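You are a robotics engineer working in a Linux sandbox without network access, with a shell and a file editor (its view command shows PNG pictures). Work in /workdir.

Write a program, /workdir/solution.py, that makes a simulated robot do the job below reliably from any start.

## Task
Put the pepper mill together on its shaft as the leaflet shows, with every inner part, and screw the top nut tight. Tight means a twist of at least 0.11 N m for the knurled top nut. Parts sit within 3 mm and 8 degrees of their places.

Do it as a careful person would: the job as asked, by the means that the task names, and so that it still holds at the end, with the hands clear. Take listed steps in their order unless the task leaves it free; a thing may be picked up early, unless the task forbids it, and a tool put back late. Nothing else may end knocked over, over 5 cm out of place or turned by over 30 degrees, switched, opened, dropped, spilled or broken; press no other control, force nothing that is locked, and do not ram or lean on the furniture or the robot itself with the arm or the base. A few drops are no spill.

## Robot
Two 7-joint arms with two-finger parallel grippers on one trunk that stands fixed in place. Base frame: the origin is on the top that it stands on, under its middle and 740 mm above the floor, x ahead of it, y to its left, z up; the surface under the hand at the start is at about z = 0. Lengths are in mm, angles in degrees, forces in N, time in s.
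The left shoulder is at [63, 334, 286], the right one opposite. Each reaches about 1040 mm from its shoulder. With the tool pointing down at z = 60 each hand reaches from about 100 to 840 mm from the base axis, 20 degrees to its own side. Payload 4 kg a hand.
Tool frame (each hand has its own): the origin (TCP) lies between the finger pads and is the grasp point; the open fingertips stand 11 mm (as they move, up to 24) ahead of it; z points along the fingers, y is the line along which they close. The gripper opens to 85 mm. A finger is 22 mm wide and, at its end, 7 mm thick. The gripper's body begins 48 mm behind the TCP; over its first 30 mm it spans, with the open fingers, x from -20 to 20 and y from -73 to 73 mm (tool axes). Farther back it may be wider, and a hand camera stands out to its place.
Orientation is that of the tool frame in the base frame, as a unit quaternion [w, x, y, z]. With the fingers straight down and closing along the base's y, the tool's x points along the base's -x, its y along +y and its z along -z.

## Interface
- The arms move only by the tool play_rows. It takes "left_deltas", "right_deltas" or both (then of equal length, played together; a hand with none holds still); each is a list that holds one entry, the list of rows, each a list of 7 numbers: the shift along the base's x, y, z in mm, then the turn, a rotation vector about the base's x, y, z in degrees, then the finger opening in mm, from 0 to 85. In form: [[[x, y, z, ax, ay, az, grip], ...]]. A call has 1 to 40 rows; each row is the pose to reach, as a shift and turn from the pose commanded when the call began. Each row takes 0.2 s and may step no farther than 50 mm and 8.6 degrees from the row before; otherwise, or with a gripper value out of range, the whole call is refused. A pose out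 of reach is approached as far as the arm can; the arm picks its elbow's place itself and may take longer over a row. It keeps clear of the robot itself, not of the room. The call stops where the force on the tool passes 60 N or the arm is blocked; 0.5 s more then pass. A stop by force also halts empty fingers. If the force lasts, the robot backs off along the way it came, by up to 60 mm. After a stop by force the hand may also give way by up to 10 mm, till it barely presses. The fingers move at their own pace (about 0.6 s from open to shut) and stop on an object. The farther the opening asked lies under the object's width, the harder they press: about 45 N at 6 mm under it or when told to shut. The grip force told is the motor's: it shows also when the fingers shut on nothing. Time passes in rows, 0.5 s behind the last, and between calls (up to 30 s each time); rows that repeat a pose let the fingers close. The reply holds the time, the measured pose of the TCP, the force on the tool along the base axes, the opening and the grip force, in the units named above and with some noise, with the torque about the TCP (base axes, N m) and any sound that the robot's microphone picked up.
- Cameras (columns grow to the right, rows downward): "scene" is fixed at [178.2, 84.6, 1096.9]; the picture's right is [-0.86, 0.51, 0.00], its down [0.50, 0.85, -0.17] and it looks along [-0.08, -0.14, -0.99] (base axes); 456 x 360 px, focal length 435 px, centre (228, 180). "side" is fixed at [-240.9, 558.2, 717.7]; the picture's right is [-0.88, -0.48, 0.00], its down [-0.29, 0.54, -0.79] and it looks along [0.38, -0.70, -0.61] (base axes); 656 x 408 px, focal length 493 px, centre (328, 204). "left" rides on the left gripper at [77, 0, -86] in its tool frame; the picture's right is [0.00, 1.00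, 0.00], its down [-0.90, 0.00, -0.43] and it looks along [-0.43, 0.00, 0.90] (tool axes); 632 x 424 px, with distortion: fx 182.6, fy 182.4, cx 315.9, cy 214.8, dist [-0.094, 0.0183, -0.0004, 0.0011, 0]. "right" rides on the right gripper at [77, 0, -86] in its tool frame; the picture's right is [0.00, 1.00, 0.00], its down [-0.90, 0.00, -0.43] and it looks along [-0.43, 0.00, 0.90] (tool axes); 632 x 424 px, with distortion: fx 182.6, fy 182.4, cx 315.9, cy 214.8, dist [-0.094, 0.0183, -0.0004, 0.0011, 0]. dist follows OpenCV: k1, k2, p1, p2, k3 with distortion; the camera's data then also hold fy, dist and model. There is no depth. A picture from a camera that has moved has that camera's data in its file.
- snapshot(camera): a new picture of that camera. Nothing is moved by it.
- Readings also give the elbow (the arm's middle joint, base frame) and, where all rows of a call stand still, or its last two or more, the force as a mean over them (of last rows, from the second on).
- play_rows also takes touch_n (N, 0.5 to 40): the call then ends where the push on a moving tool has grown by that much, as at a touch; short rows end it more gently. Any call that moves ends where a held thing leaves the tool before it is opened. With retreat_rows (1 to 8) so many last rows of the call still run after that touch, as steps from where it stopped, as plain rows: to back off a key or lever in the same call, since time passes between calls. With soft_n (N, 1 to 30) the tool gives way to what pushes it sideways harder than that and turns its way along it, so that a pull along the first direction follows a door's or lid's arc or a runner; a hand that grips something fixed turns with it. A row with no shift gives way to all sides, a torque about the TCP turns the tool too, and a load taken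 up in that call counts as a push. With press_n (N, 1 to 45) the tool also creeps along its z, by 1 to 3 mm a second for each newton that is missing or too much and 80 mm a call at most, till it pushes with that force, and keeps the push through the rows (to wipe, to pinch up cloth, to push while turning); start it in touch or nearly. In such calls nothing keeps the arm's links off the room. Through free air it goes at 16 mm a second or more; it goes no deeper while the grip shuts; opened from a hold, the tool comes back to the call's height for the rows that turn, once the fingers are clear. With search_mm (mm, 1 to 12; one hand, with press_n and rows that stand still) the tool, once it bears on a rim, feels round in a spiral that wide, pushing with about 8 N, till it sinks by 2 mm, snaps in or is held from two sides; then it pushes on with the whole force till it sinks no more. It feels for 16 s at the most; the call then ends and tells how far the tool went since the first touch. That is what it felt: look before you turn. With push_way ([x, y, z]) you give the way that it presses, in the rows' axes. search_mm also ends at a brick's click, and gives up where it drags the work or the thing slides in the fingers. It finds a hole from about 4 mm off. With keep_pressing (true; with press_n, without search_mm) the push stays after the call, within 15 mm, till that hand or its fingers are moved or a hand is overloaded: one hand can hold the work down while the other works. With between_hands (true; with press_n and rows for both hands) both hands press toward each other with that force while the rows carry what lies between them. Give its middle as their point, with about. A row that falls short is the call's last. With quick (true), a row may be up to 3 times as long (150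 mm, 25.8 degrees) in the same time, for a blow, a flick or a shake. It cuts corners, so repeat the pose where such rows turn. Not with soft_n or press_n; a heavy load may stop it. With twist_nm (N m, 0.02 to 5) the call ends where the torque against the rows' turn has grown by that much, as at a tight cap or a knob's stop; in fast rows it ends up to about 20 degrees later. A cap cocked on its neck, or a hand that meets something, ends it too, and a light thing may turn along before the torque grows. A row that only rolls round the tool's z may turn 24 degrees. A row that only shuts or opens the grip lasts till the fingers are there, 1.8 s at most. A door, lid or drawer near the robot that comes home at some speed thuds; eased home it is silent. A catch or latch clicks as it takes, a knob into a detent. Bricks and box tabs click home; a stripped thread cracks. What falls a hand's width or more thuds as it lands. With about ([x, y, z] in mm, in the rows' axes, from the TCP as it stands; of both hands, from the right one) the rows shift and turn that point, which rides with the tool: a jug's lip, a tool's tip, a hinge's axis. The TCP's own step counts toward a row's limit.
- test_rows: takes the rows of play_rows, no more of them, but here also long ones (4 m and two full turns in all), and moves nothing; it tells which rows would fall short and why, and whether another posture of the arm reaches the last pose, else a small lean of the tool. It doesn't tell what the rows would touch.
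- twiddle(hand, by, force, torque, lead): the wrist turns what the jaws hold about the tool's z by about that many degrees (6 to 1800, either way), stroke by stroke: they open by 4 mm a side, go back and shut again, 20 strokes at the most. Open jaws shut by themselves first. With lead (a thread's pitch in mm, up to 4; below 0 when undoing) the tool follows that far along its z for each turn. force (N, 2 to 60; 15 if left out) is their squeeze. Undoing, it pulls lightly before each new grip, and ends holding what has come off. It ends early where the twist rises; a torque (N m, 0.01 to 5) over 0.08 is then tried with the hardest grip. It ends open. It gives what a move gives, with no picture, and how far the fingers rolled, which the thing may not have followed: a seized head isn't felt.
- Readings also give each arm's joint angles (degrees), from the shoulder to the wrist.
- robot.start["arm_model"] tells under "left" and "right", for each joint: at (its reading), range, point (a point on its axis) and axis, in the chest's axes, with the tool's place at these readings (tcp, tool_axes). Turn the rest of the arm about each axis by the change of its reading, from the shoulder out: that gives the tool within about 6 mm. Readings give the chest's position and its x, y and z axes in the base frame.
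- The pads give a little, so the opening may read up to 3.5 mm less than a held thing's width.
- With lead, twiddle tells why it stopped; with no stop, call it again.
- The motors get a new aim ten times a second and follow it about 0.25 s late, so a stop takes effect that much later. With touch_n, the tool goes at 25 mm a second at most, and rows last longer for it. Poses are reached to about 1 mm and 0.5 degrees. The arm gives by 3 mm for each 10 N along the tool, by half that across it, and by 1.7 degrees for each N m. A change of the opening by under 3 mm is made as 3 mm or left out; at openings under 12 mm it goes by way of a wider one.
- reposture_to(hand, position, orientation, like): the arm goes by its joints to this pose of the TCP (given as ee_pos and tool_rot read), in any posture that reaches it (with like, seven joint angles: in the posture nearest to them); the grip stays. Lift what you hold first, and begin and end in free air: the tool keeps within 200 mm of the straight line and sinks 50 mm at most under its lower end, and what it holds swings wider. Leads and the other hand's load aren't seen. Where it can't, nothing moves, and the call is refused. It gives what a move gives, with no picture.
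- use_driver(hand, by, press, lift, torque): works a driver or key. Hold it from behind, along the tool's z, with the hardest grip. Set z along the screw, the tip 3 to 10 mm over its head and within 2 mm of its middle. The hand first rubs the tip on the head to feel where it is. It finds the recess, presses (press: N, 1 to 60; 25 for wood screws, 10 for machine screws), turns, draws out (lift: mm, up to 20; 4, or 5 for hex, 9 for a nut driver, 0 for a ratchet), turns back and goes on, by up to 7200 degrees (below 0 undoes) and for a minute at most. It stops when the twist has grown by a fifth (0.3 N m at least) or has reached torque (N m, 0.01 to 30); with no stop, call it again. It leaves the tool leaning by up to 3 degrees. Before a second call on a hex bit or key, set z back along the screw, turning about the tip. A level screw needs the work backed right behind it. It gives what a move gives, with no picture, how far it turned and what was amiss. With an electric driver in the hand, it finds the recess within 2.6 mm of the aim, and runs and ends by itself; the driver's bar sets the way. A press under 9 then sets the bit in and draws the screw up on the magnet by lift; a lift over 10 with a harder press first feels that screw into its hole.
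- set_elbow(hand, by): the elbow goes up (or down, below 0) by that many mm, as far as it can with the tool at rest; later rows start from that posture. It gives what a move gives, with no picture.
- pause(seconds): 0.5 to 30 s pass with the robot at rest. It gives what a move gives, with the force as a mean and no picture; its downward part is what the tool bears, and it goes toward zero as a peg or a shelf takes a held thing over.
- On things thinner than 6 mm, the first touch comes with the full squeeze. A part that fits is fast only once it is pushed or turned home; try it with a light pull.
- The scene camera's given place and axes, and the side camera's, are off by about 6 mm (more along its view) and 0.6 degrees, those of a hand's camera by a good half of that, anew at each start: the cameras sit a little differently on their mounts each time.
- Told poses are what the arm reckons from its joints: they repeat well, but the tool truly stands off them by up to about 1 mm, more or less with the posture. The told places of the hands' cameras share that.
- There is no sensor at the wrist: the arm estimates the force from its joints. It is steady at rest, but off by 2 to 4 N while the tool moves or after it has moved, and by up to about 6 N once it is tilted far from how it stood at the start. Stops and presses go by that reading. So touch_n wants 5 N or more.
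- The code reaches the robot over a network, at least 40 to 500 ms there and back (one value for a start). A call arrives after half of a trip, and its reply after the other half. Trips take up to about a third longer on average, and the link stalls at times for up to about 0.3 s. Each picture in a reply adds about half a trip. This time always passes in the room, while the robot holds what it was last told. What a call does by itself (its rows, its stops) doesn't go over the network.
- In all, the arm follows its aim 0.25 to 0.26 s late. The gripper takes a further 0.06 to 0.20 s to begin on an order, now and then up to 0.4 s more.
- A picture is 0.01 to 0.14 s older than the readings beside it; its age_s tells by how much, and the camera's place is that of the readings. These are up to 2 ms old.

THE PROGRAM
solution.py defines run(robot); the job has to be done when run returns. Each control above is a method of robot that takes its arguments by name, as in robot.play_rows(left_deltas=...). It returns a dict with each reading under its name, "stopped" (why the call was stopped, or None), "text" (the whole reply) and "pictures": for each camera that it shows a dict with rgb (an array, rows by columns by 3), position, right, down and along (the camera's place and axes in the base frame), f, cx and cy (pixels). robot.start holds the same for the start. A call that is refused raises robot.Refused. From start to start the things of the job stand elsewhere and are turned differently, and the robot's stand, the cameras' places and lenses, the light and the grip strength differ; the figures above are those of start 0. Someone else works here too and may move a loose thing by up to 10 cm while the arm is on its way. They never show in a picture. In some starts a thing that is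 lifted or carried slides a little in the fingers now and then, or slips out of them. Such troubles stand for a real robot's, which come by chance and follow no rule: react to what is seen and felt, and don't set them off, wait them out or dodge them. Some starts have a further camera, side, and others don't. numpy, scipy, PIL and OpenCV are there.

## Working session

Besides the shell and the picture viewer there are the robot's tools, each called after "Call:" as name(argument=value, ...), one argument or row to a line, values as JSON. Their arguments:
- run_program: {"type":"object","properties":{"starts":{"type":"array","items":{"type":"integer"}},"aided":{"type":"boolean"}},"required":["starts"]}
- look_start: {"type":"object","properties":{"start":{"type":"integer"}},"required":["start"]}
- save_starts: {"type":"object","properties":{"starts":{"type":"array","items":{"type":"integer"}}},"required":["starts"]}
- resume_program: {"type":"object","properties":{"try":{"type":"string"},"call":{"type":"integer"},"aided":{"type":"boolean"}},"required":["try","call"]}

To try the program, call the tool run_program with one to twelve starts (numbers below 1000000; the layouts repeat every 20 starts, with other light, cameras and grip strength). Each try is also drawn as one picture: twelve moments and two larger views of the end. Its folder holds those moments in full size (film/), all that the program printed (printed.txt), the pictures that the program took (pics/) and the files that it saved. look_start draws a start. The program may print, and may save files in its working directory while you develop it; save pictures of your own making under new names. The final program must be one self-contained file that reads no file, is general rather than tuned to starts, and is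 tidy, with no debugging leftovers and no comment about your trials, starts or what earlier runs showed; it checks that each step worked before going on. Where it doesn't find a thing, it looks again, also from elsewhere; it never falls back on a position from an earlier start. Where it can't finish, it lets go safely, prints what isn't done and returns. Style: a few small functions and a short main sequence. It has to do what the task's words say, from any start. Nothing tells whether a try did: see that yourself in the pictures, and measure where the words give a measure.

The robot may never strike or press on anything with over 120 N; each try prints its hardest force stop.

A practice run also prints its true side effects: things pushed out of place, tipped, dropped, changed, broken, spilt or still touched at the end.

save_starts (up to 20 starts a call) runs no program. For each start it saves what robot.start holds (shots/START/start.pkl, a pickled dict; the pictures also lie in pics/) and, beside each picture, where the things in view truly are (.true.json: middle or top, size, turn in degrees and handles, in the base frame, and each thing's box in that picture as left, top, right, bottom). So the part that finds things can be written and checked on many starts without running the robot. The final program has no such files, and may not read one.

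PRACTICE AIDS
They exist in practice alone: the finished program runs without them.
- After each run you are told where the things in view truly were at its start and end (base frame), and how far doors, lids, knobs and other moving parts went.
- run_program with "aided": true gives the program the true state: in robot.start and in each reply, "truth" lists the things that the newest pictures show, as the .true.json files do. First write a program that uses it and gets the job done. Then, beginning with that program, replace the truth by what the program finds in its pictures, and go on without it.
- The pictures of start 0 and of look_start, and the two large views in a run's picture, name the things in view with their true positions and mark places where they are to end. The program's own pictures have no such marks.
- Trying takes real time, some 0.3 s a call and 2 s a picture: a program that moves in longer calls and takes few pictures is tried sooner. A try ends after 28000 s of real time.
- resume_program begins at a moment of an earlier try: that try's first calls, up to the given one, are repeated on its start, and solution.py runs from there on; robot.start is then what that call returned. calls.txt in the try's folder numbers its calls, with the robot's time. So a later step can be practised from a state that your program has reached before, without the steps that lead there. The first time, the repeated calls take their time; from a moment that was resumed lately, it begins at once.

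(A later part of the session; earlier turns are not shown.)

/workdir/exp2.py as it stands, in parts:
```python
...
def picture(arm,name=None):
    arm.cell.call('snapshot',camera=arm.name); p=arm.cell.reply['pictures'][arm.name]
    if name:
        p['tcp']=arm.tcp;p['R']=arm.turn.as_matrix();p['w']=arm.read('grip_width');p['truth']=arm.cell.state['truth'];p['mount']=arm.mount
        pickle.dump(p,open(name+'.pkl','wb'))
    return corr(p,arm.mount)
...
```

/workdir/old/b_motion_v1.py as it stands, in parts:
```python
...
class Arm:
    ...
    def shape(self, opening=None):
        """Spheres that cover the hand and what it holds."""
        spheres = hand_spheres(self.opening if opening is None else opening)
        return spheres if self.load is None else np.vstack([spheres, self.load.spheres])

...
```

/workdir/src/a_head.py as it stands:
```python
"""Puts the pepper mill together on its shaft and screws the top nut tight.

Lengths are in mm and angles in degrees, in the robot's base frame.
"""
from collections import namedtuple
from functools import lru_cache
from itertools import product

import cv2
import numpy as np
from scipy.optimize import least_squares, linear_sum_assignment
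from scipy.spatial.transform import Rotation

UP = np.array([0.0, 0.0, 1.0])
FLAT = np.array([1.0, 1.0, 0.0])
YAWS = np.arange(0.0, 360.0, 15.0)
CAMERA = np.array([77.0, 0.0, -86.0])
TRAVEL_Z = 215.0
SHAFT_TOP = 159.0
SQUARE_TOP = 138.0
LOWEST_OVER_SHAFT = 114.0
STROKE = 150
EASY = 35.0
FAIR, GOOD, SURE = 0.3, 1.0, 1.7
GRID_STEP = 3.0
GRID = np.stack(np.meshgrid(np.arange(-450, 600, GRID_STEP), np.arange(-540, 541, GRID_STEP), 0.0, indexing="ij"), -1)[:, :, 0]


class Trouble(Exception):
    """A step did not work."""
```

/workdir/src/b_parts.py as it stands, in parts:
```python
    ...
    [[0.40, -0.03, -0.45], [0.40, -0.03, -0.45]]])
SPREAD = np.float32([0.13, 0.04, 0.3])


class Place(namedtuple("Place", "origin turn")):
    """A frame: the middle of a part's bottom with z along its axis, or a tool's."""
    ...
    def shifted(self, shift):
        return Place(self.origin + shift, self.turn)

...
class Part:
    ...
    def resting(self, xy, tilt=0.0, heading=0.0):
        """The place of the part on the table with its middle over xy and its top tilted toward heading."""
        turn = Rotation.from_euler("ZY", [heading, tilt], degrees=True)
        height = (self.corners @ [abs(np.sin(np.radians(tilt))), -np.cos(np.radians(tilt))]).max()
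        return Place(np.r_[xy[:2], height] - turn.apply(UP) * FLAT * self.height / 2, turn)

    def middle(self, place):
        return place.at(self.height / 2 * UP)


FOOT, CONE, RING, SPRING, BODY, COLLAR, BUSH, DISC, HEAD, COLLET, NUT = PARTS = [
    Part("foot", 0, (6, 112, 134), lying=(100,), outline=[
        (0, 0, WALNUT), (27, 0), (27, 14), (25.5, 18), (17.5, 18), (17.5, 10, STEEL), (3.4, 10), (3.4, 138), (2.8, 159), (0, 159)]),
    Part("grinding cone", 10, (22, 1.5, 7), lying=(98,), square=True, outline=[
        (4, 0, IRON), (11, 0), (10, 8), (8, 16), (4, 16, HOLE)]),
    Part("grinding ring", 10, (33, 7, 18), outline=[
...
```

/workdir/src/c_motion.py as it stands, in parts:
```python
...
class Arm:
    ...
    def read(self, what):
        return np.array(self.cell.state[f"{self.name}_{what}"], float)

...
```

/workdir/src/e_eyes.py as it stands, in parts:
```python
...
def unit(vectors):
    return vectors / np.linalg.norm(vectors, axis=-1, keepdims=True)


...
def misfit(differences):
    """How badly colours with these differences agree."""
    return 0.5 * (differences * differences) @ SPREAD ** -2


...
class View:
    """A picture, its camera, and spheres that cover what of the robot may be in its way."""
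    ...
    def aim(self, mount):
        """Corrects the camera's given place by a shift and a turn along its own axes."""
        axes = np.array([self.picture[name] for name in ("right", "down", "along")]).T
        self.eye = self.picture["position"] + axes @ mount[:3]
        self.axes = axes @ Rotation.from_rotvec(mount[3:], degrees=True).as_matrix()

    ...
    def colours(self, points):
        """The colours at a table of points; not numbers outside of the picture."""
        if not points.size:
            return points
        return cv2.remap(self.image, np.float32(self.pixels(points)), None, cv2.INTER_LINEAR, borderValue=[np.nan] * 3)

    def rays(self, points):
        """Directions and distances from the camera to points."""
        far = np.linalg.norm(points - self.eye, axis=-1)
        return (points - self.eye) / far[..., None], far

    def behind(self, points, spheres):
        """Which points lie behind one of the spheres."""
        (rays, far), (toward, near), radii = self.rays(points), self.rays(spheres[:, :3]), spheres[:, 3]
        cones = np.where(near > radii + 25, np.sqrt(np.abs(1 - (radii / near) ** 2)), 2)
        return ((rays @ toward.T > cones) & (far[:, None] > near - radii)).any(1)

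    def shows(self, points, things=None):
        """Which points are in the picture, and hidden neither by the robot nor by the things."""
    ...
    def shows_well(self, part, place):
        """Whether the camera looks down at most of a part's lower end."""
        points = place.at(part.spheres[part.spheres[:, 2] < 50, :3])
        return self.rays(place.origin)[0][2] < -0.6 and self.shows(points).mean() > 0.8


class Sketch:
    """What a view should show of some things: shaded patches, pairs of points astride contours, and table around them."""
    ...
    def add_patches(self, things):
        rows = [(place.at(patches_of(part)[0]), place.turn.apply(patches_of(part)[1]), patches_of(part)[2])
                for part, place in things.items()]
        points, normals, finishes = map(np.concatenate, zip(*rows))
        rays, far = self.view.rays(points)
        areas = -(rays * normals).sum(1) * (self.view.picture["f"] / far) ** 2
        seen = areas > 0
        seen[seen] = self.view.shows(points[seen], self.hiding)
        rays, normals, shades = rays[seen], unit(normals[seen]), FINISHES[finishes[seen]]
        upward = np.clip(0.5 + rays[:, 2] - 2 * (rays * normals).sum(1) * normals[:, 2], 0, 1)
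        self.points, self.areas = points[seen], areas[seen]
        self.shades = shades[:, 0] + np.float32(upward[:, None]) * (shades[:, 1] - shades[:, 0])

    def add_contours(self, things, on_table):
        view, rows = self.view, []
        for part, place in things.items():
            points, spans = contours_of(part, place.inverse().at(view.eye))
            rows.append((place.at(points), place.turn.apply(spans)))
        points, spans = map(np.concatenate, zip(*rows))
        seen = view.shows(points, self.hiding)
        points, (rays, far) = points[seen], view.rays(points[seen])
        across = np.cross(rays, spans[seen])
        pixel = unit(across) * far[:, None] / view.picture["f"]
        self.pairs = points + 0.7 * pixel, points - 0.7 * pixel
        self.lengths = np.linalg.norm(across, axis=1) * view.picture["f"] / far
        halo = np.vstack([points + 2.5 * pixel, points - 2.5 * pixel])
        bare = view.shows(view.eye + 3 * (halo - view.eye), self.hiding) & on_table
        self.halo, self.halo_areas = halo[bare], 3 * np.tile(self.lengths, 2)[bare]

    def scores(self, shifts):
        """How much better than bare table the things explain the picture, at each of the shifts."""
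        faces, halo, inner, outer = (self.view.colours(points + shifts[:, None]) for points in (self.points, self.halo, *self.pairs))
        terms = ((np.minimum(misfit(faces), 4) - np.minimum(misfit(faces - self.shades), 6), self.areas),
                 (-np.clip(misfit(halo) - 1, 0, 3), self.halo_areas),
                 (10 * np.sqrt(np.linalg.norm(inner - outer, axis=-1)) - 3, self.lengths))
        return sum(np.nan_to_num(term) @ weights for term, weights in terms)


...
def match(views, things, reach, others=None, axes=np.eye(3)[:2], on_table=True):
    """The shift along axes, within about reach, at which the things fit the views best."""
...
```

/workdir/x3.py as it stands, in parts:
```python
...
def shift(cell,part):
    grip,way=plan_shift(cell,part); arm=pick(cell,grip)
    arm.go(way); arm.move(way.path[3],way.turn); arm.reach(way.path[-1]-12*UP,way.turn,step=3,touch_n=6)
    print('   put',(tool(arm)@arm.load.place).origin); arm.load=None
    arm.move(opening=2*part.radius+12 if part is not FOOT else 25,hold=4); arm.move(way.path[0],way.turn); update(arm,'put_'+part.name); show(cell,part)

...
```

```bash
cd /workdir; ls runs/019_start16; cat vis.py; cat > dv2.py <<'EOF'
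import pickle,sys,time,glob,os,numpy as np
exec(''.join(open(f).read() for f in ['src/a_head.py','src/b_parts.py','src/c_motion.py','src/d_cell.py','src/e_eyes.py','src/f_plans.py','src/g_finding.py']+sorted(glob.glob('src/h_*.py'))))
from vis import pk,grid,look as zoom
np.set_printoptions(suppress=True,precision=2,linewidth=170)
BY={p.name:p for p in PARTS}
def PL(p): return Place(p[0],Rotation.from_quat(p[1]))
def load(f):
    d=pickle.load(open(f,'rb')); d['picture']['rgb']=cv2.imdecode(d['picture']['rgb'],1)
    v=View(d['picture'],d['blockers'],d['mount']); v.d=d; v.f=f
    v.places={BY[n]:PL(p) for n,p in d['places'].items()}
    v.true={}
    for t in d['truth'] or []:
        for part in PARTS:
            if t['name'].split()[-1]==part.name.split()[-1] and abs(t['centre'][1])<480: v.true[part]=t
    return v
def overlay(view,things,X,half,N=300,others={},dots=True):
    p=dict(view.picture); p['position']=view.eye; p['right'],p['down'],p['along']=view.axes.T
    im=zoom(p,X,half,N); im=(255*(im/255.)**0.7).astype(np.uint8); a=unit(X-view.eye)
    if not things or not dots: return im
    sk=Sketch(view,things,others,True)
    r=np.cross(a,[0,0,1.]) if abs(a[2])<0.98 else np.array([0,-1.,0]); r=r-a*(r@a); r/=np.linalg.norm(r); d=np.cross(a,r)
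    P=(sk.pairs[0]+sk.pairs[1])/2-view.eye; P=P/(P@a)[:,None]*np.linalg.norm(X-view.eye)
    for u,v in np.c_[P@r,P@d]/half*(N-1)/2+(N-1)/2: cv2.circle(im,(int(u*16),int(v*16)),10,(0,255,0),-1,cv2.LINE_AA,4)
    return im
class Robot:
    class Refused(Exception): pass
    def __init__(s,k): s.start=pickle.load(open(f'shots/{k%20}/start.pkl','rb'))
def save(ims,name,cols=4):
    h=max(i.shape[0] for i in ims); w=max(i.shape[1] for i in ims); rows=-(-len(ims)//cols)
    out=np.zeros((rows*h,min(cols,len(ims))*w,3),np.uint8)
    for k,i in enumerate(ims): out[k//cols*h:k//cols*h+i.shape[0],k%cols*w:k%cols*w+i.shape[1]]=i
    cv2.imwrite(name,out[...,::-1])
EOF
cat > t.py <<'EOF'
from dv2 import *
vs=[load(f) for f in sorted(glob.glob('runs/019_start16/v*_examine.pkl'))]
X=np.array([20,158,9.])
ims=[v.picture['rgb'] for v in vs]
save(ims,'v/a.png',2)
ims=[overlay(v,{SPRING:SPRING.resting(X)},X,40) for v in vs]
sw=[load(f) for f in sorted(glob.glob('runs/019_start16/v*_sweep.pkl'))]
for v in sw[:6]:
    v.aim(np.array([-1.15, 0.29, 2.94, 0.06, -0.13, 0.47]))
for v in sw[6:]:
    v.aim(np.array([2.58, 0.13, 2.19, 0.45, 0.25, 0.25]))
for Y in (X,np.array([18.7,-306.3,9])):
  for v in sw:
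    if v.shows_well(SPRING,SPRING.resting(Y)): ims.append(overlay(v,{SPRING:SPRING.resting(Y)},Y,40)); print(v.f,Y,match([v],{SPRING:SPRING.resting(Y)},4))
save(ims,'v/b.png',4)
EOF
python3 t.py
```

```text
calls.txt
film
film.png
log.txt
pics
printed.txt
solution.py
v0019_survey.pkl
v0027_sweep.pkl
v0034_sweep.pkl
v0041_sweep.pkl
v0051_sweep.pkl
v0059_sweep.pkl
v0065_sweep.pkl
v0076_sweep.pkl
v0082_sweep.pkl
v0089_sweep.pkl
v0099_sweep.pkl
v0107_sweep.pkl
v0113_sweep.pkl
v0143_examine.pkl
v0150_examine.pkl
import pickle,cv2,numpy as np,glob,json
def proj(p,X):
    X=np.atleast_2d(np.array(X,float))-p['position']
    x=X@p['right']/(X@p['along']); y=X@p['down']/(X@p['along'])
    if 'dist' in p:
        k1,k2,p1,p2,k3=p['dist']; r2=x*x+y*y; g=1+k1*r2+k2*r2*r2+k3*r2**3
        x,y=x*g+2*p1*x*y+p2*(r2+2*x*x), y*g+p1*(r2+2*y*y)+2*p2*x*y
    return np.c_[p['cx']+p['f']*x,p['cy']+p.get('fy',p['f'])*y]
def look(p,X,half,N=300):
    "virtual pinhole view aimed at X, z up in picture"
    X=np.array(X,float); a=X-p['position']; a/=np.linalg.norm(a)
    r=np.cross(a,[0,0,1.]) if abs(a[2])<0.98 else np.array([0,-1.,0]); r=r-a*(r@a); r/=np.linalg.norm(r); d=np.cross(a,r)
    g=np.linspace(-half,half,N); U,V=np.meshgrid(g,g)
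    uv=proj(p,X+U.reshape(-1,1)*r+V.reshape(-1,1)*d).astype(np.float32).reshape(N,N,2)
    return cv2.remap(np.ascontiguousarray(p['rgb'][:,:,::-1]),uv[...,0],uv[...,1],cv2.INTER_CUBIC)
def grid(ims,cols):
    ims=list(ims)
    while len(ims)%cols: ims.append(ims[0]*0)
    return np.vstack([np.hstack(ims[i:i+cols]) for i in range(0,len(ims),cols)])
def pk(f): return pickle.load(open(f,'rb'))
runs/019_start16/v0027_sweep.pkl [ 20. 158.   9.] Match(shift=array([-0.41,  1.78,  0.  ]), score=np.float64(244.70541734195206), quality=np.float64(2.0588624455950884))
runs/019_start16/v0034_sweep.pkl [ 20. 158.   9.] Match(shift=array([0.  , 0.89, 0.  ]), score=np.float64(287.97756109684366), quality=np.float64(2.606121700335961))
runs/019_start16/v0041_sweep.pkl [ 20. 158.   9.] Match(shift=array([0.89, 1.63, 0.  ]), score=np.float64(-245.2114317692563), quality=np.float64(-1.9307716473448482))
runs/019_start16/v0051_sweep.pkl [ 20. 158.   9.] Match(shift=array([-0.53,  1.76,  0.  ]), score=np.float64(364.4388585059994), quality=np.float64(2.5236913056000208))
runs/019_start16/v0059_sweep.pkl [ 20. 158.   9.] Match(shift=array([-0.83,  1.21,  0.  ]), score=np.float64(268.3569493361422), quality=np.float64(2.424912907760049))
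runs/019_start16/v0082_sweep.pkl [ 20. 158.   9.] Match(shift=array([0.45, 0.21, 0.  ]), score=np.float64(224.57352374409123), quality=np.float64(2.1226051851364462))
runs/019_start16/v0099_sweep.pkl [ 20. 158.   9.] Match(shift=array([2.99, 2.35, 0.  ]), score=np.float64(-13.708570272551228), quality=np.float64(-0.17072214120416845))
```

```bash
cd /workdir; sed -i 's/im=zoom(p,X,half,N);/im=zoom(p,X,half,N)[...,::-1];/' dv2.py; sed -i 's/im=(255\*(im\/255.)\*\*0.7).astype(np.uint8); a=unit/im=np.ascontiguousarray((255*(im\/255.)**0.7).astype(np.uint8)); a=unit/' dv2.py; python3 t.py >/dev/null
```

```text
(no output)
```

View /workdir/v/a.png

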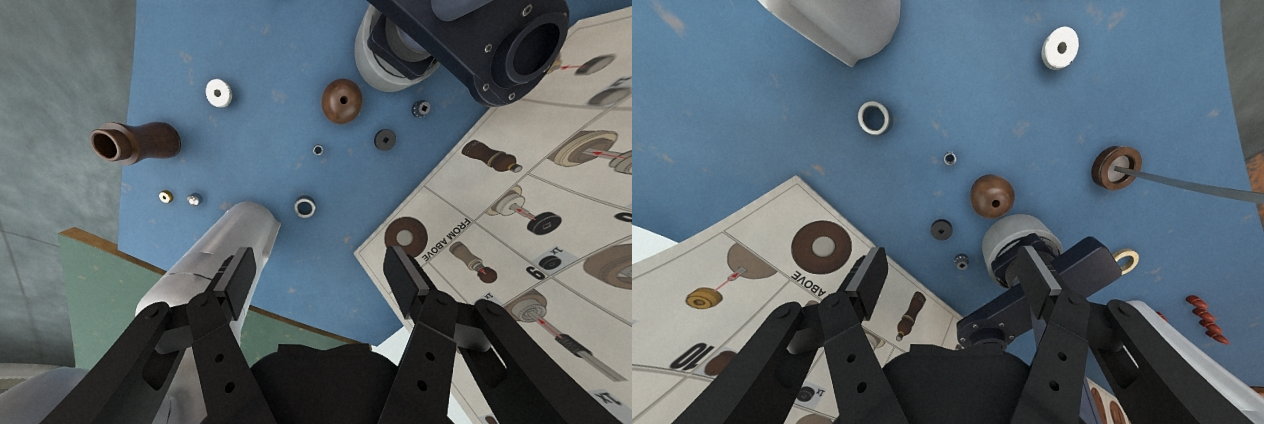

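View /workdir/v/b.png

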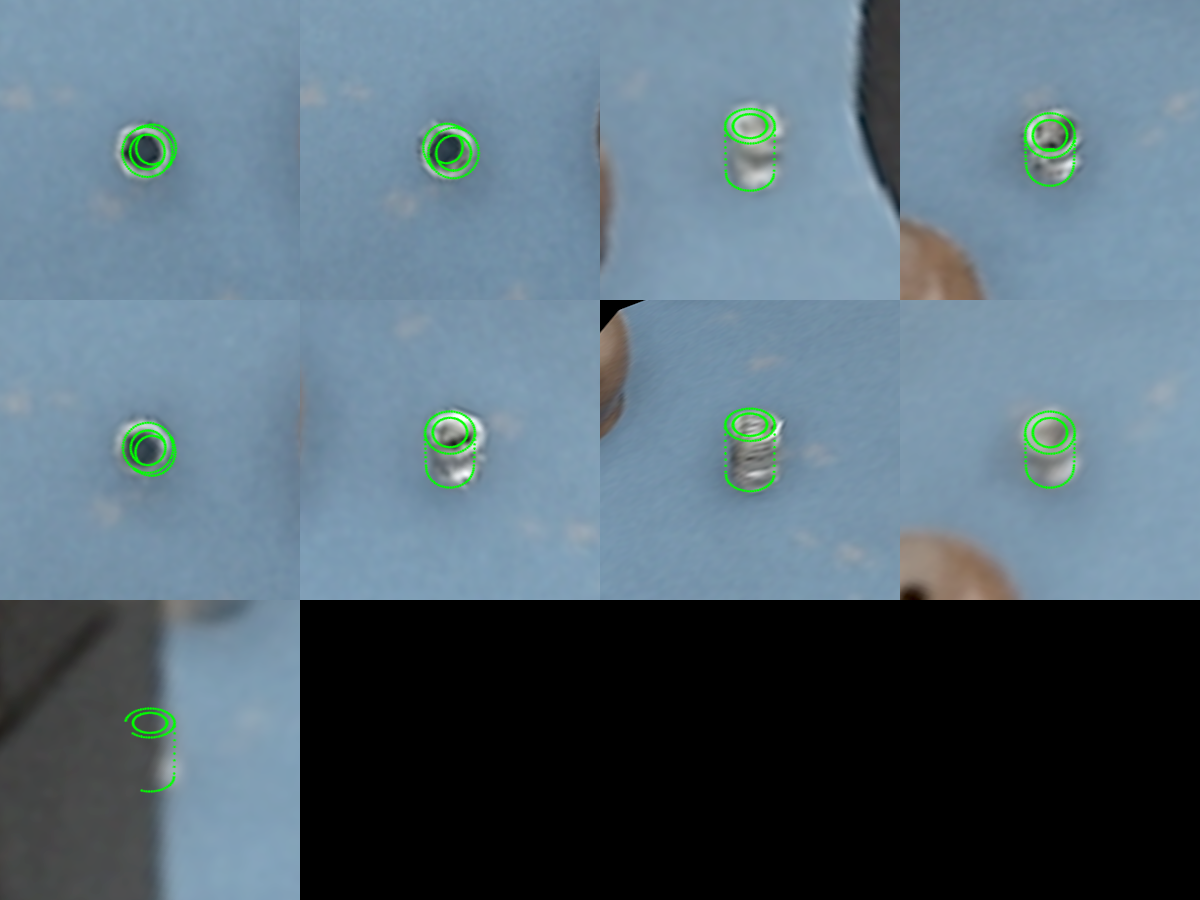

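```bash
cd /workdir; cat > t.py <<'EOF'
from dv2 import *
vs=[load(f) for f in sorted(glob.glob('runs/019_start16/v*_examine.pkl'))+['runs/019_start16/v0041_sweep.pkl','runs/019_start16/v0099_sweep.pkl']]
ims=[]
for v in vs:
    ims.append(v.picture['rgb']); ims.append(np.uint8(np.dstack([np.clip(misfit(v.image)*60,0,255)]*3)))
    X=np.array([20,158,9.]); print(v.f,match([v],{SPRING:SPRING.resting(X)},4), v.colours((X+np.array([[15,0,-9],[0,15,-9],[-15,0,-9.]]))[None]))
save(ims,'v/a.png',2)
EOF
python3 t.py
```

```text
runs/019_start16/v0143_examine.pkl Match(shift=array([0.06, 2.17, 0.  ]), score=np.float64(-172.96921904011407), quality=np.float64(-1.2930170713525995)) [[[-0.02  0.    0.  ]
  [-0.01  0.   -0.04]
  [ 0.01 -0.01 -0.12]]]
runs/019_start16/v0150_examine.pkl Match(shift=array([-0.09,  0.67,  0.  ]), score=np.float64(29.64048012340686), quality=np.float64(0.15497258412438167)) [[[-0.01  0.   -0.03]
  [-0.01  0.01 -0.01]
  [ 0.01  0.   -0.11]]]
runs/019_start16/v0041_sweep.pkl Match(shift=array([-0.53,  1.55,  0.  ]), score=np.float64(-246.07146095047784), quality=np.float64(-1.9395138298787427)) [[[ 0.    0.01  0.  ]
  [-0.01 -0.   -0.05]
  [ 0.05 -0.01 -0.09]]]
runs/019_start16/v0099_sweep.pkl Match(shift=array([ 4.85, -0.41,  0.  ]), score=np.float64(-64.71148746305771), quality=np.float64(-0.6733622449752508)) [[[ 0.02 -0.01 -0.01]
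  [ 0.34 -0.02 -0.45]
  [ 0.41 -0.03 -0.9 ]]]
```

View /workdir/v/a.png

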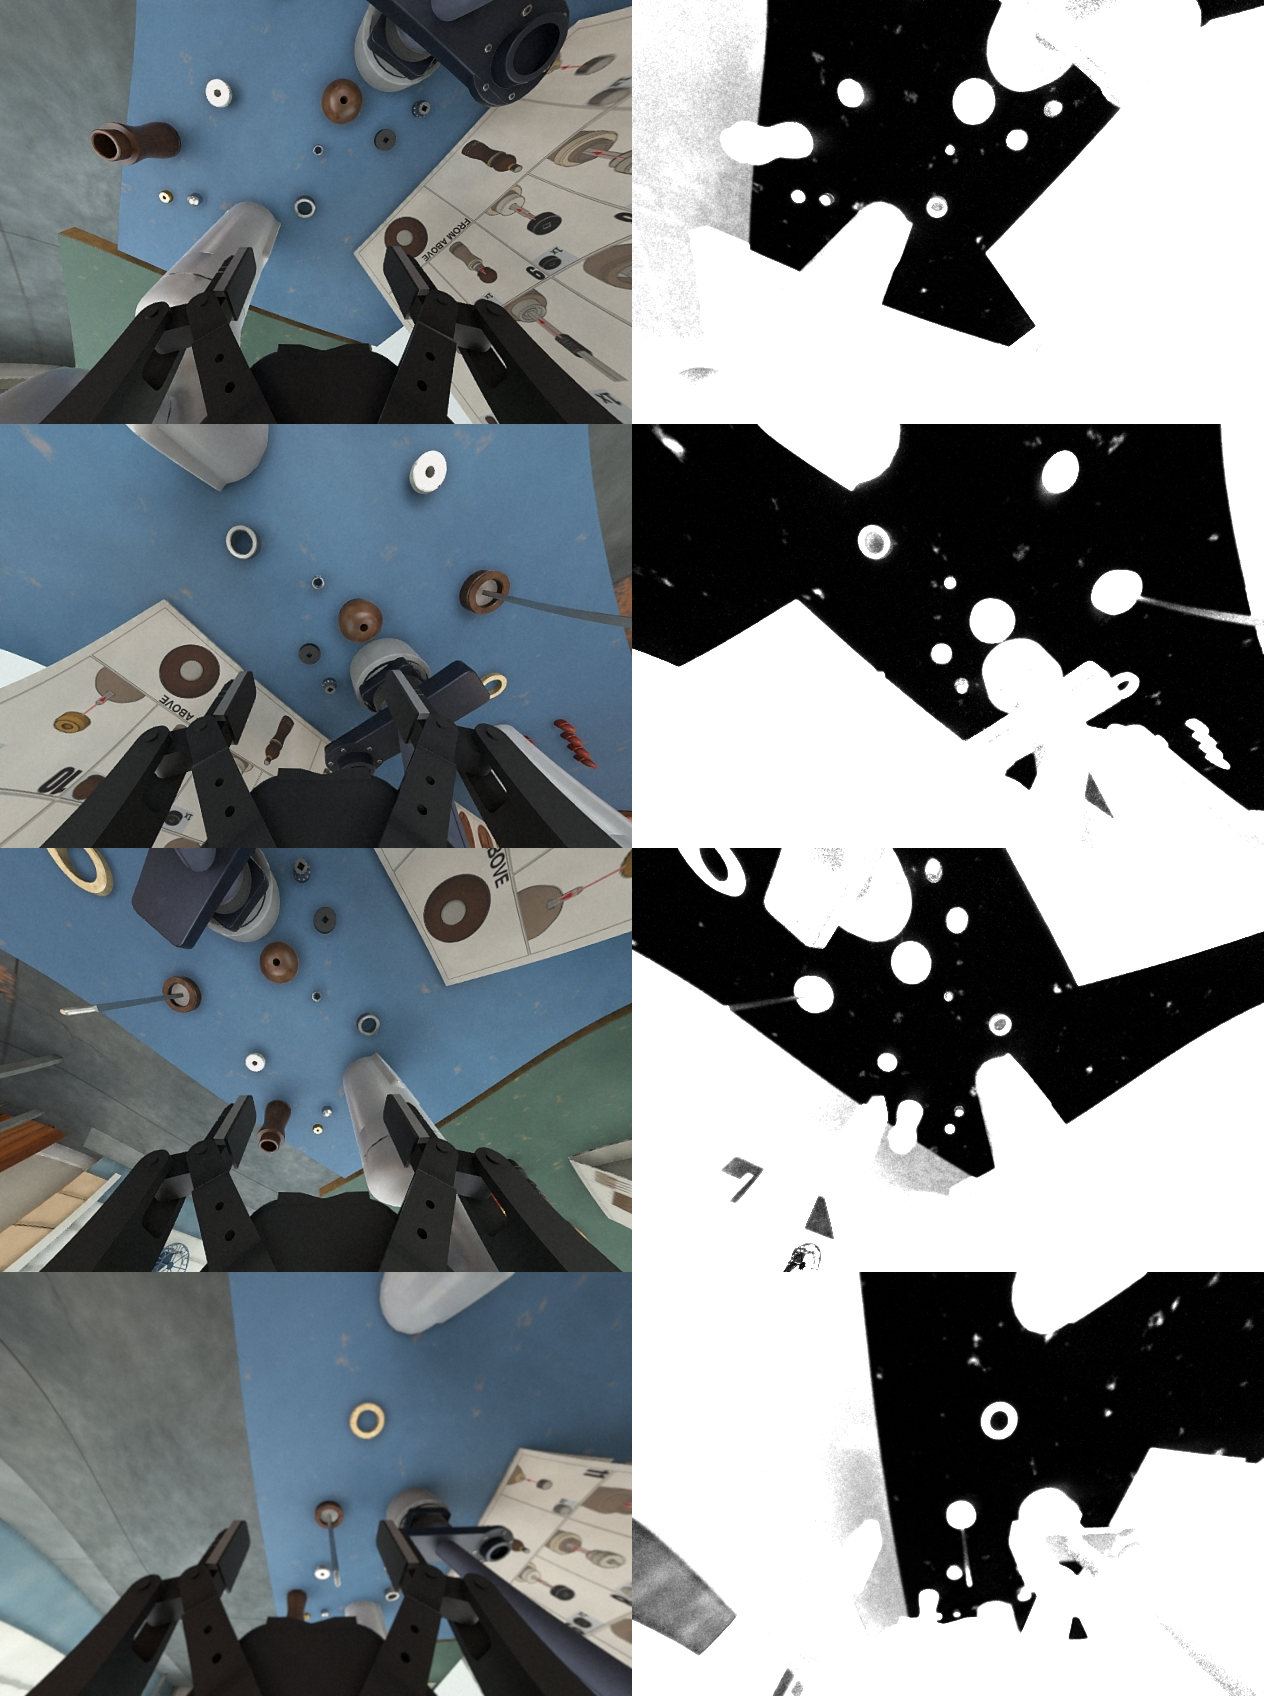

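```bash
cd /workdir; cat > t.py <<'EOF'
from dv2 import *
def terms(sk,sh):
    faces,halo,inner,outer=(sk.view.colours(p+sh[None,None]) for p in (sk.points,sk.halo,*sk.pairs))
    w=sk.areas/sk.areas.sum()
    return dict(bg=np.minimum(misfit(faces),4)[0]@w,fg=np.minimum(misfit(faces-sk.shades),6)[0]@w,halo=-np.clip(misfit(halo)-1,0,3)[0]@sk.halo_areas/sk.size,edge=(10*np.sqrt(np.linalg.norm(inner-outer,axis=-1))-3)[0]@sk.lengths/sk.size,A=sk.areas.sum(),L=sk.lengths.sum(),mean=w@faces[0],sd=np.sqrt(w@(faces[0]-w@faces[0])**2))
for f in sorted(glob.glob('runs/019_start*/v*.pkl')):
    v=load(f)
    if SPRING not in v.true or v.d['camera']=='scene': continue
    X=np.array(v.true[SPRING]['centre']); pl=SPRING.resting(X)
    if not v.shows_well(SPRING,pl) or v.rays(X)[1]>330: continue
    m=match([v],{SPRING:pl},9); sk=Sketch(v,{SPRING:pl},{},True)
    print(f[9:],'%.0f'%v.rays(X)[1],m.shift[:2],'q %.2f'%m.quality,{k:np.round(x,2).tolist() for k,x in terms(sk,m.shift).items()})
EOF
python3 t.py
```

```text
start1/v0050_sweep.pkl 302 [4.8 6. ] q 1.51 {'bg': 3.53, 'fg': 0.62, 'halo': -1.42, 'edge': 1.77, 'A': 60.04, 'L': 64.24, 'mean': [0.33, -0.02, -0.11], 'sd': [0.07, 0.01, 0.33]}
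start1/v0058_sweep.pkl 305 [-1.68 -7.39] q 2.20 {'bg': 3.55, 'fg': 0.7, 'halo': -0.74, 'edge': 1.86, 'A': 63.65, 'L': 64.33, 'mean': [0.34, -0.02, -0.09], 'sd': [0.06, 0.01, 0.38]}
start1/v0134_examine.pkl 249 [1.49 0.58] q 2.67 {'bg': 3.87, 'fg': 0.67, 'halo': -0.02, 'edge': 0.84, 'A': 144.06, 'L': 74.55, 'mean': [0.43, -0.02, 0.04], 'sd': [0.06, 0.01, 0.17]}
start14/v0090_sweep.pkl 324 [-2.52 -5.52] q 2.43 {'bg': 3.33, 'fg': 0.63, 'halo': -0.03, 'edge': 1.36, 'A': 70.26, 'L': 58.39, 'mean': [0.35, -0.02, -0.13], 'sd': [0.11, 0.01, 0.24]}
start16/v0041_sweep.pkl 292 [-10.44   6.29] q -1.57 {'bg': 0.76, 'fg': 2.71, 'halo': -1.02, 'edge': -0.1, 'A': 41.12, 'L': 65.75, 'mean': [0.1, -0.02, -0.12], 'sd': [0.09, 0.01, 0.13]}
start16/v0143_examine.pkl 280 [-10.01   7.27] q -1.28 {'bg': 1.0, 'fg': 2.23, 'halo': -1.1, 'edge': 0.08, 'A': 45.51, 'L': 68.26, 'mean': [0.13, -0.02, -0.05], 'sd': [0.1, 0.01, 0.13]}
start16/v0150_examine.pkl 222 [0.   0.72] q 0.15 {'bg': 3.62, 'fg': 0.94, 'halo': -3.03, 'edge': 1.88, 'A': 84.01, 'L': 87.25, 'mean': [0.32, -0.03, -0.16], 'sd': [0.08, 0.01, 0.38]}
start9/v0020_sweep.pkl 299 [-0.48 -3.  ] q -0.41 {'bg': 3.29, 'fg': 0.7, 'halo': -3.04, 'edge': 1.36, 'A': 56.47, 'L': 65.26, 'mean': [0.32, -0.02, -0.01], 'sd': [0.07, 0.01, 0.26]}
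start9/v0046_sweep.pkl 324 [ 2.81 -2.81] q 2.16 {'bg': 3.47, 'fg': 0.38, 'halo': -0.01, 'edge': 0.81, 'A': 70.27, 'L': 58.96, 'mean': [0.35, -0.02, -0.1], 'sd': [0.07, 0.01, 0.21]}
start9/v0067_sweep.pkl 319 [-5.09  0.96] q 2.54 {'bg': 3.51, 'fg': 0.64, 'halo': -0.0, 'edge': 1.39, 'A': 70.18, 'L': 60.14, 'mean': [0.38, -0.02, -0.11], 'sd': [0.09, 0.01, 0.34]}
start9/v0122_examine.pkl 329 [-0.67  0.  ] q 2.28 {'bg': 3.51, 'fg': 0.45, 'halo': -0.0, 'edge': 0.99, 'A': 68.06, 'L': 57.56, 'mean': [0.38, -0.02, -0.02], 'sd': [0.09, 0.01, 0.19]}
start9/v0128_examine.pkl 310 [-1.49 -0.48] q 2.41 {'bg': 3.66, 'fg': 0.64, 'halo': -0.72, 'edge': 2.02, 'A': 61.86, 'L': 63.31, 'mean': [0.37, -0.02, -0.11], 'sd': [0.07, 0.01, 0.38]}
start9/v0136_examine.pkl 150 [-0.48  0.  ] q 1.94 {'bg': 3.55, 'fg': 0.92, 'halo': -0.73, 'edge': 1.08, 'A': 237.14, 'L': 131.43, 'mean': [0.36, -0.02, -0.14], 'sd': [0.09, 0.01, 0.42]}
start9/v0149_examine.pkl 150 [-1.3  -1.39] q 2.04 {'bg': 3.63, 'fg': 1.1, 'halo': -0.75, 'edge': 1.29, 'A': 228.63, 'L': 130.97, 'mean': [0.36, -0.01, -0.13], 'sd': [0.1, 0.01, 0.47]}
```

```bash
cd /workdir; python3 - <<'EOF'
import re
s=open('src/e_eyes.py').read()
s=s.replace("""        bare = view.shows(view.eye + 3 * (halo - view.eye), self.hiding) & on_table
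""","""        bores, beyond = np.array([(*part.middle(place), 5.0) for part, place in things.items()]), 3 * halo - 2 * view.eye
        bare = view.shows(beyond, self.hiding) & ~view.behind(beyond, bores) & on_table
""")
open('src/e_eyes.py','w').write(s)
EOF
cat > t.py <<'EOF'
from dv2 import *
from collections import defaultdict
def terms(sk,sh):
    faces,halo,inner,outer=(sk.view.colours(p+sh[None,None]) for p in (sk.points,sk.halo,*sk.pairs))
    w=sk.areas/sk.areas.sum()
    return np.r_[np.minimum(misfit(faces),4)[0]@w,np.minimum(misfit(faces-sk.shades),6)[0]@w,-np.clip(misfit(halo)-1,0,3)[0]@sk.halo_areas/sk.size,(10*np.sqrt(np.linalg.norm(inner-outer,axis=-1))-3)[0]@sk.lengths/sk.size,w@(faces[0]-sk.shades)]
R=defaultdict(list)
for f in sorted(glob.glob('runs/019_start*/v*.pkl')):
    v=load(f)
    if v.d['camera']=='scene': continue
    for part,t in v.true.items():
        X=np.array(t['centre']); pl=part.resting(X)
        if not v.shows_well(part,pl) or v.rays(X)[1]>360: continue
        m=match([v],{part:pl},12); pl=pl.shifted(m.shift); m=match([v],{part:pl},3);  sk=Sketch(v,{part:pl},{},True)
        R[part].append((m.quality,v.rays(X)[1],f[9:],terms(sk,m.shift)))
for part in PARTS:
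    r=sorted(R[part],key=lambda x:x[0]); print(part.name,len(r),np.percentile([x[0] for x in r],[0,10,50,90]),np.nanmedian([x[3] for x in r],axis=0))
    for x in r[:2]: print('     %.2f %.0f'%x[:2],x[2],x[3])
EOF
python3 t.py
```

```text
foot 33 [1.11 1.75 2.31 2.88] [ 3.59  1.33 -0.03  0.83 -0.01  0.    0.02]
     1.11 311 start14/v0074_sweep.pkl [ 3.93  2.72 -0.5   0.76 -0.01 -0.01 -0.22]
     1.25 309 start16/v0089_sweep.pkl [ 3.34  2.53 -0.23  0.93 -0.14  0.01  0.24]
grinding cone 16 [2.5  2.53 2.8  2.93] [ 3.23  0.59 -0.02  1.34  0.01  0.   -0.07]
     2.50 194 start1/v0134_examine.pkl [ 3.59  0.96 -0.06  0.62  0.06 -0.01 -0.12]
     2.50 335 start9/v0046_sweep.pkl [ 3.23  0.46 -0.01  0.99  0.    0.01 -0.1 ]
grinding ring 15 [1.74 2.01 2.43 3.12] [ 3.53  1.08 -0.49  1.52 -0.04  0.01  0.04]
     1.74 329 start14/v0027_sweep.pkl [ 3.53  1.25 -1.    1.38 -0.04  0.01  0.16]
     1.99 178 start1/v0144_examine.pkl [ 3.26  1.44 -0.13  0.74 -0.07  0.01 -0.09]
spring 18 [2.15 2.21 2.57 2.85] [ 3.53  0.67 -0.03  1.39  0.    0.   -0.03]
     2.15 299 start9/v0020_sweep.pkl [ 3.29  0.7  -0.06  1.36 -0.04  0.    0.05]
     2.16 324 start9/v0046_sweep.pkl [ 3.47  0.38 -0.01  0.81 -0.01  0.   -0.01]
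body 25 [0.6  1.48 1.78 2.2 ] [ 3.98  2.43 -0.11  0.75  0.05 -0.   -0.15]
     0.60 336 start1/v0081_sweep.pkl [ 3.97  3.26 -0.86  0.99 -0.27  0.01  0.23]
     1.17 178 start9/v0149_examine.pkl [ 3.97  2.81 -0.13  0.23 -0.11 -0.01 -0.42]
collar 11 [3.25 3.48 3.54 3.76] [ 4.    0.48 -0.04  1.46  0.01  0.   -0.03]
     3.25 342 start1/v0027_sweep.pkl [ 3.99  0.82 -0.18  1.43 -0.05 -0.02 -0.11]
     3.48 316 start16/v0089_sweep.pkl [ 4.    0.3  -0.08  1.19 -0.02 -0.   -0.03]
guide bush 19 [3.44 3.54 3.84 4.08] [ 3.97  0.28 -0.01  1.37 -0.01 -0.01 -0.02]
     3.44 329 start9/v0128_examine.pkl [ 3.97  0.3  -0.    1.   -0.03 -0.01 -0.05]
     3.45 341 start1/v0088_sweep.pkl [ 3.96  0.41 -0.02  1.18  0.04 -0.02  0.03]
drive disc 12 [2.65 2.75 3.2  3.37] [ 3.82  0.41  0.    1.    0.02  0.   -0.04]
     2.65 320 start14/v0027_sweep.pkl [ 3.58  0.35  0.    0.52 -0.05  0.    0.12]
     2.73 357 start14/v0050_sweep.pkl [ 3.55  0.44 -0.    0.77 -0.03  0.   -0.05]
head 15 [2.31 2.6  2.8  3.  ] [ 4.    1.32 -0.    0.28  0.1   0.01  0.07]
     2.31 158 start1/v0134_examine.pkl [ 4.    1.77 -0.01  0.21  0.14  0.01  0.04]
     2.59 319 start9/v0056_sweep.pkl [ 4.    1.43 -0.09  0.39  0.08  0.01 -0.04]
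collet 14 [0.15 0.96 2.27 3.14] [ 4.    2.76 -0.12  2.06  0.1   0.03 -0.04]
     0.15 317 start1/v0050_sweep.pkl [ 4.    5.94 -0.12  1.47 -0.52 -0.14  0.32]
     0.70 333 start9/v0093_sweep.pkl [ 3.97  5.3  -0.08  1.66 -0.53 -0.12  0.09]
top nut 14 [1.61 1.81 1.93 2.06] [ 2.99  0.71  0.    0.25  0.01 -0.    0.01]
     1.61 349 start9/v0122_examine.pkl [ 2.66  0.9   0.    0.35 -0.09  0.01 -0.13]
     1.80 339 start1/v0074_sweep.pkl [ 2.82  0.74  0.    0.28 -0.02 -0.01 -0.03]
```

```bash
cd /workdir; cat > t.py <<'EOF'
from dv2 import *
ims=[]
for f in sorted(glob.glob('runs/019_start*/v*.pkl')):
    v=load(f)
    if v.d['camera']=='scene' or COLLET not in v.true: continue
    part=COLLET; X=np.array(v.true[part]['centre']); pl=part.resting(X)
    if not v.shows_well(part,pl) or v.rays(X)[1]>400: continue
    m=match([v],{part:pl},12); pl=pl.shifted(m.shift); im=overlay(v,{},X+m.shift,22,200); cv2.putText(im,'%.1f %s'%(m.quality,f[14:22]),(2,14),0,.5,(255,255,0)); ims.append(im)
    sk=Sketch(v,{part:pl},{},True); c=v.colours(sk.points[None])[0]; print(f,np.percentile(c,[10,50,90],axis=0).T.round(2).tolist())
save(ims,'v/a.png',6)
EOF
python3 t.py
```

```text
runs/019_start1/v0027_sweep.pkl [[0.47, 1.04, 1.6], [0.05, 0.13, 0.3], [-0.48, -0.08, 0.4]]
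runs/019_start1/v0034_sweep.pkl [[0.61, 0.83, 1.02], [0.08, 0.12, 0.18], [-0.24, 0.21, 0.59]]
runs/019_start1/v0041_sweep.pkl [[0.45, 1.08, 1.54], [0.07, 0.16, 0.28], [-0.56, -0.14, 0.31]]
runs/019_start1/v0050_sweep.pkl [[0.4, 0.5, 0.61], [-0.04, -0.01, 0.04], [-0.34, 0.31, 0.62]]
runs/019_start1/v0074_sweep.pkl [[0.43, 1.02, 1.62], [0.01, 0.11, 0.24], [-0.55, -0.25, -0.06]]
runs/019_start1/v0081_sweep.pkl [[0.6, 0.98, 1.33], [0.03, 0.1, 0.17], [-0.47, -0.08, 0.24]]
runs/019_start1/v0134_examine.pkl [[0.54, 1.11, 1.39], [0.06, 0.14, 0.21], [-0.48, -0.16, 0.3]]
runs/019_start1/v0144_examine.pkl [[0.67, 1.17, 1.41], [0.09, 0.18, 0.25], [-0.6, -0.06, 0.61]]
runs/019_start14/v0027_sweep.pkl [[0.51, 1.12, 1.48], [0.04, 0.14, 0.24], [-0.6, -0.24, 0.05]]
runs/019_start14/v0074_sweep.pkl [[0.44, 0.9, 1.28], [0.05, 0.12, 0.19], [-0.62, -0.18, 0.24]]
runs/019_start14/v0099_sweep.pkl [[0.49, 1.13, 1.52], [0.07, 0.18, 0.3], [-0.6, -0.1, 0.51]]
runs/019_start16/v0059_sweep.pkl [[0.55, 1.04, 1.48], [0.06, 0.14, 0.24], [-0.65, -0.33, 0.13]]
runs/019_start16/v0065_sweep.pkl [[0.62, 1.11, 1.45], [0.07, 0.14, 0.23], [-0.6, -0.26, 0.27]]
runs/019_start16/v0143_examine.pkl [[0.41, 0.55, 1.13], [-0.02, 0.04, 0.18], [-0.7, 0.03, 0.56]]
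runs/019_start9/v0083_sweep.pkl [[0.44, 0.8, 1.43], [0.05, 0.1, 0.23], [-0.39, -0.15, 0.18]]
runs/019_start9/v0093_sweep.pkl [[0.34, 0.41, 0.77], [-0.03, 0.0, 0.08], [-0.45, -0.06, 0.4]]
runs/019_start9/v0122_examine.pkl [[0.37, 0.44, 0.85], [-0.02, 0.0, 0.11], [-0.51, 0.0, 0.39]]
runs/019_start9/v0128_examine.pkl [[0.36, 0.46, 0.71], [-0.02, 0.01, 0.07], [-0.46, 0.13, 0.41]]
runs/019_start9/v0168_examine.pkl [[0.44, 1.0, 1.37], [0.05, 0.13, 0.2], [-0.46, -0.25, 0.07]]
runs/019_start9/v0177_examine.pkl [[0.42, 1.02, 1.34], [0.06, 0.14, 0.21], [-0.49, -0.2, 0.19]]
```

View /workdir/v/a.png

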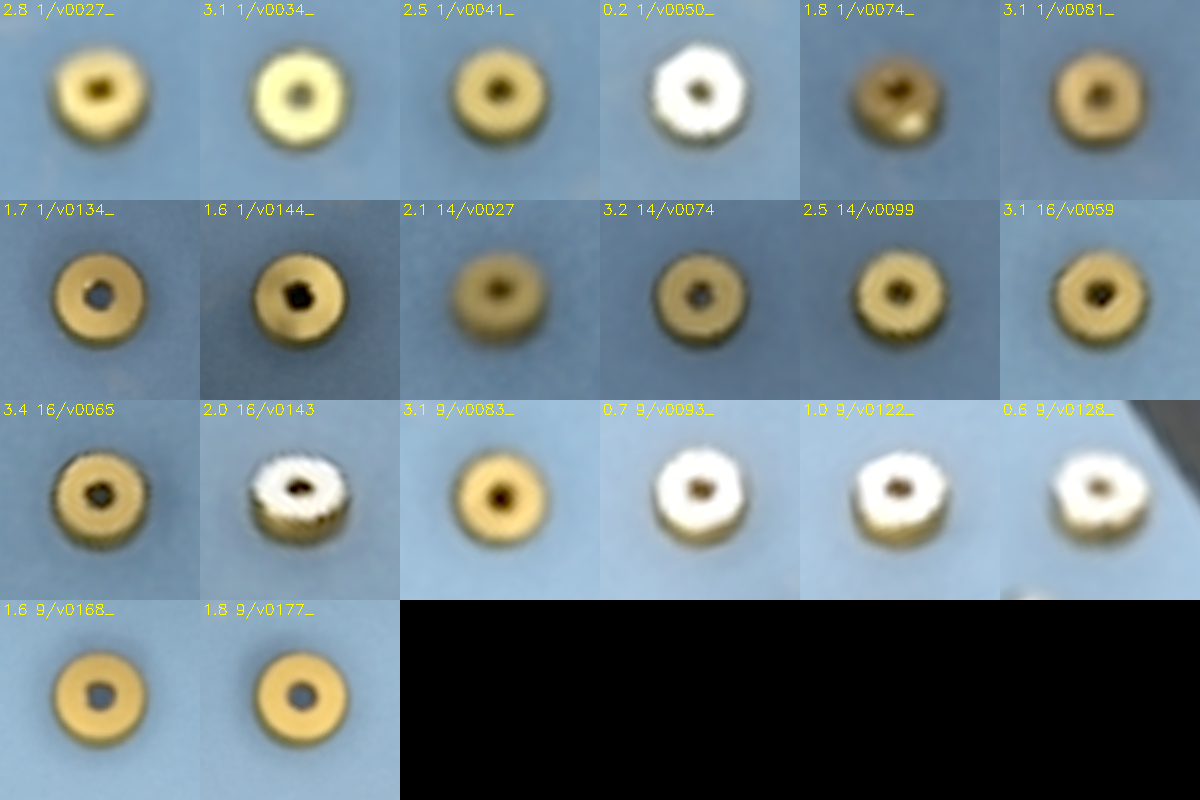

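```bash
cd /workdir; python3 - <<'EOF'
s=open('src/b_parts.py').read()
s=s.replace("""SPREAD = np.float32([0.13, 0.04, 0.3])
""","""SPREAD = np.float32([0.13, 0.04, 0.3])
EVENNESS = np.float32([0.6, 1, 1, 1, 0.25, 1, 1, 1, 0.5])
""")
open('src/b_parts.py','w').write(s)
s=open('src/e_eyes.py').read()
s=s.replace("""        self.points, self.areas = points[seen], areas[seen]
""","""        self.points, self.areas, self.evenness = points[seen], areas[seen], EVENNESS[finishes[seen]]
""")
s=s.replace("np.minimum(misfit(faces - self.shades), 6), self.areas)","np.minimum(misfit(faces - self.shades) * self.evenness, 6), self.areas)")
open('src/e_eyes.py','w').write(s)
EOF
cat > t.py <<'EOF'
from dv2 import *
from collections import defaultdict
R=defaultdict(list)
for f in sorted(glob.glob('runs/019_start*/v*.pkl')):
    v=load(f)
    if v.d['camera']=='scene': continue
    for part,t in v.true.items():
        X=np.array(t['centre']); pl=part.resting(X)
        if not v.shows_well(part,pl) or v.rays(X)[1]>360: continue
        m=match([v],{part:pl},12); X=X+m.shift
        for other in PARTS:
            m=match([v],{other:other.resting(X)},6); R[part,other].append((m.quality,m.score))
print(' '*10,*['%11s'%p.name.split()[-1] for p in PARTS])
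for part in PARTS:
    print('%10s'%part.name.split()[-1],*['%5.1f/%5.1f'%tuple(np.percentile(np.array(R[part,o])[:,0],[0 if o is part else 100,50])) for o in PARTS])
EOF
python3 t.py
```

```text
                  foot        cone        ring      spring        body      collar        bush        disc        head      collet         nut
      foot   1.3/  2.5  -1.1/ -1.3   0.1/ -1.3  -0.3/ -1.2   1.1/ -1.0  -0.4/ -1.0   1.6/  0.4  -0.1/ -0.6   2.7/  2.1  -1.0/ -2.1   1.5/  0.3
      cone  -2.4/ -3.0   2.5/  2.8   0.3/ -1.3   2.3/  1.9  -1.5/ -4.5  -2.7/ -4.2  -1.2/ -1.7   1.8/  0.3  -2.4/ -4.6   0.2/ -0.2   1.8/  1.5
      ring  -1.6/ -2.0   0.8/  0.2   1.9/  2.6   0.9/  0.1  -1.9/ -3.8  -2.1/ -2.9   1.2/  0.7   1.5/  0.4  -2.5/ -3.4  -1.2/ -1.5   1.0/  0.5
    spring  -2.3/ -3.1   1.7/  1.2  -0.5/ -1.9   2.2/  2.7  -2.2/ -4.7  -3.2/ -4.2  -0.9/ -2.4  -0.2/ -1.1  -2.6/ -4.8  -0.3/ -1.0   1.3/  0.6
      body   1.0/ -0.2  -1.3/ -2.8  -1.5/ -2.3  -2.1/ -3.4   1.4/  2.3  -1.1/ -2.2  -0.8/ -2.3   0.5/ -1.5   3.0/  2.2  -1.7/ -2.5  -0.2/ -2.4
    collar  -0.5/ -0.7  -1.4/ -1.8  -0.6/ -1.3  -1.4/ -1.8  -1.8/ -2.6   3.2/  3.5  -1.3/ -1.9  -1.7/ -1.9  -1.4/ -1.7  -1.6/ -2.5  -1.4/ -1.7
      bush  -1.4/ -1.6  -0.2/ -0.5   1.5/  0.9  -0.2/ -0.8  -3.0/ -3.9  -2.7/ -3.2   3.5/  3.9   0.3/ -0.1  -3.0/ -3.3  -0.8/ -1.4   1.9/  1.5
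      disc  -2.3/ -2.5   1.5/  0.8  -0.1/ -0.4   0.4/  0.1  -3.5/ -4.0  -3.7/ -3.8  -0.4/ -0.8   2.7/  3.2  -3.3/ -3.5  -0.4/ -1.2   1.7/  1.0
      head   1.5/  1.0  -1.3/ -2.2  -1.5/ -2.0  -1.7/ -2.3   1.8/ -0.3  -1.8/ -2.0  -1.5/ -1.9  -1.0/ -1.6   2.9/  3.2  -0.9/ -1.8  -0.2/ -1.8
    collet  -2.1/ -2.9   1.2/  0.4  -1.2/ -2.0   1.1/ -0.4  -4.1/ -4.6  -3.8/ -4.1  -0.1/ -2.0  -0.1/ -1.0  -4.2/ -4.6   1.2/  3.3   2.0/ -0.4
       nut  -1.9/ -2.8   1.7/  1.4  -0.2/ -1.7   2.0/  1.3  -2.8/ -4.5  -2.8/ -4.1   0.7/ -1.7  -0.1/ -0.8  -2.5/ -4.6   0.3/ -0.1   1.6/  1.9
```

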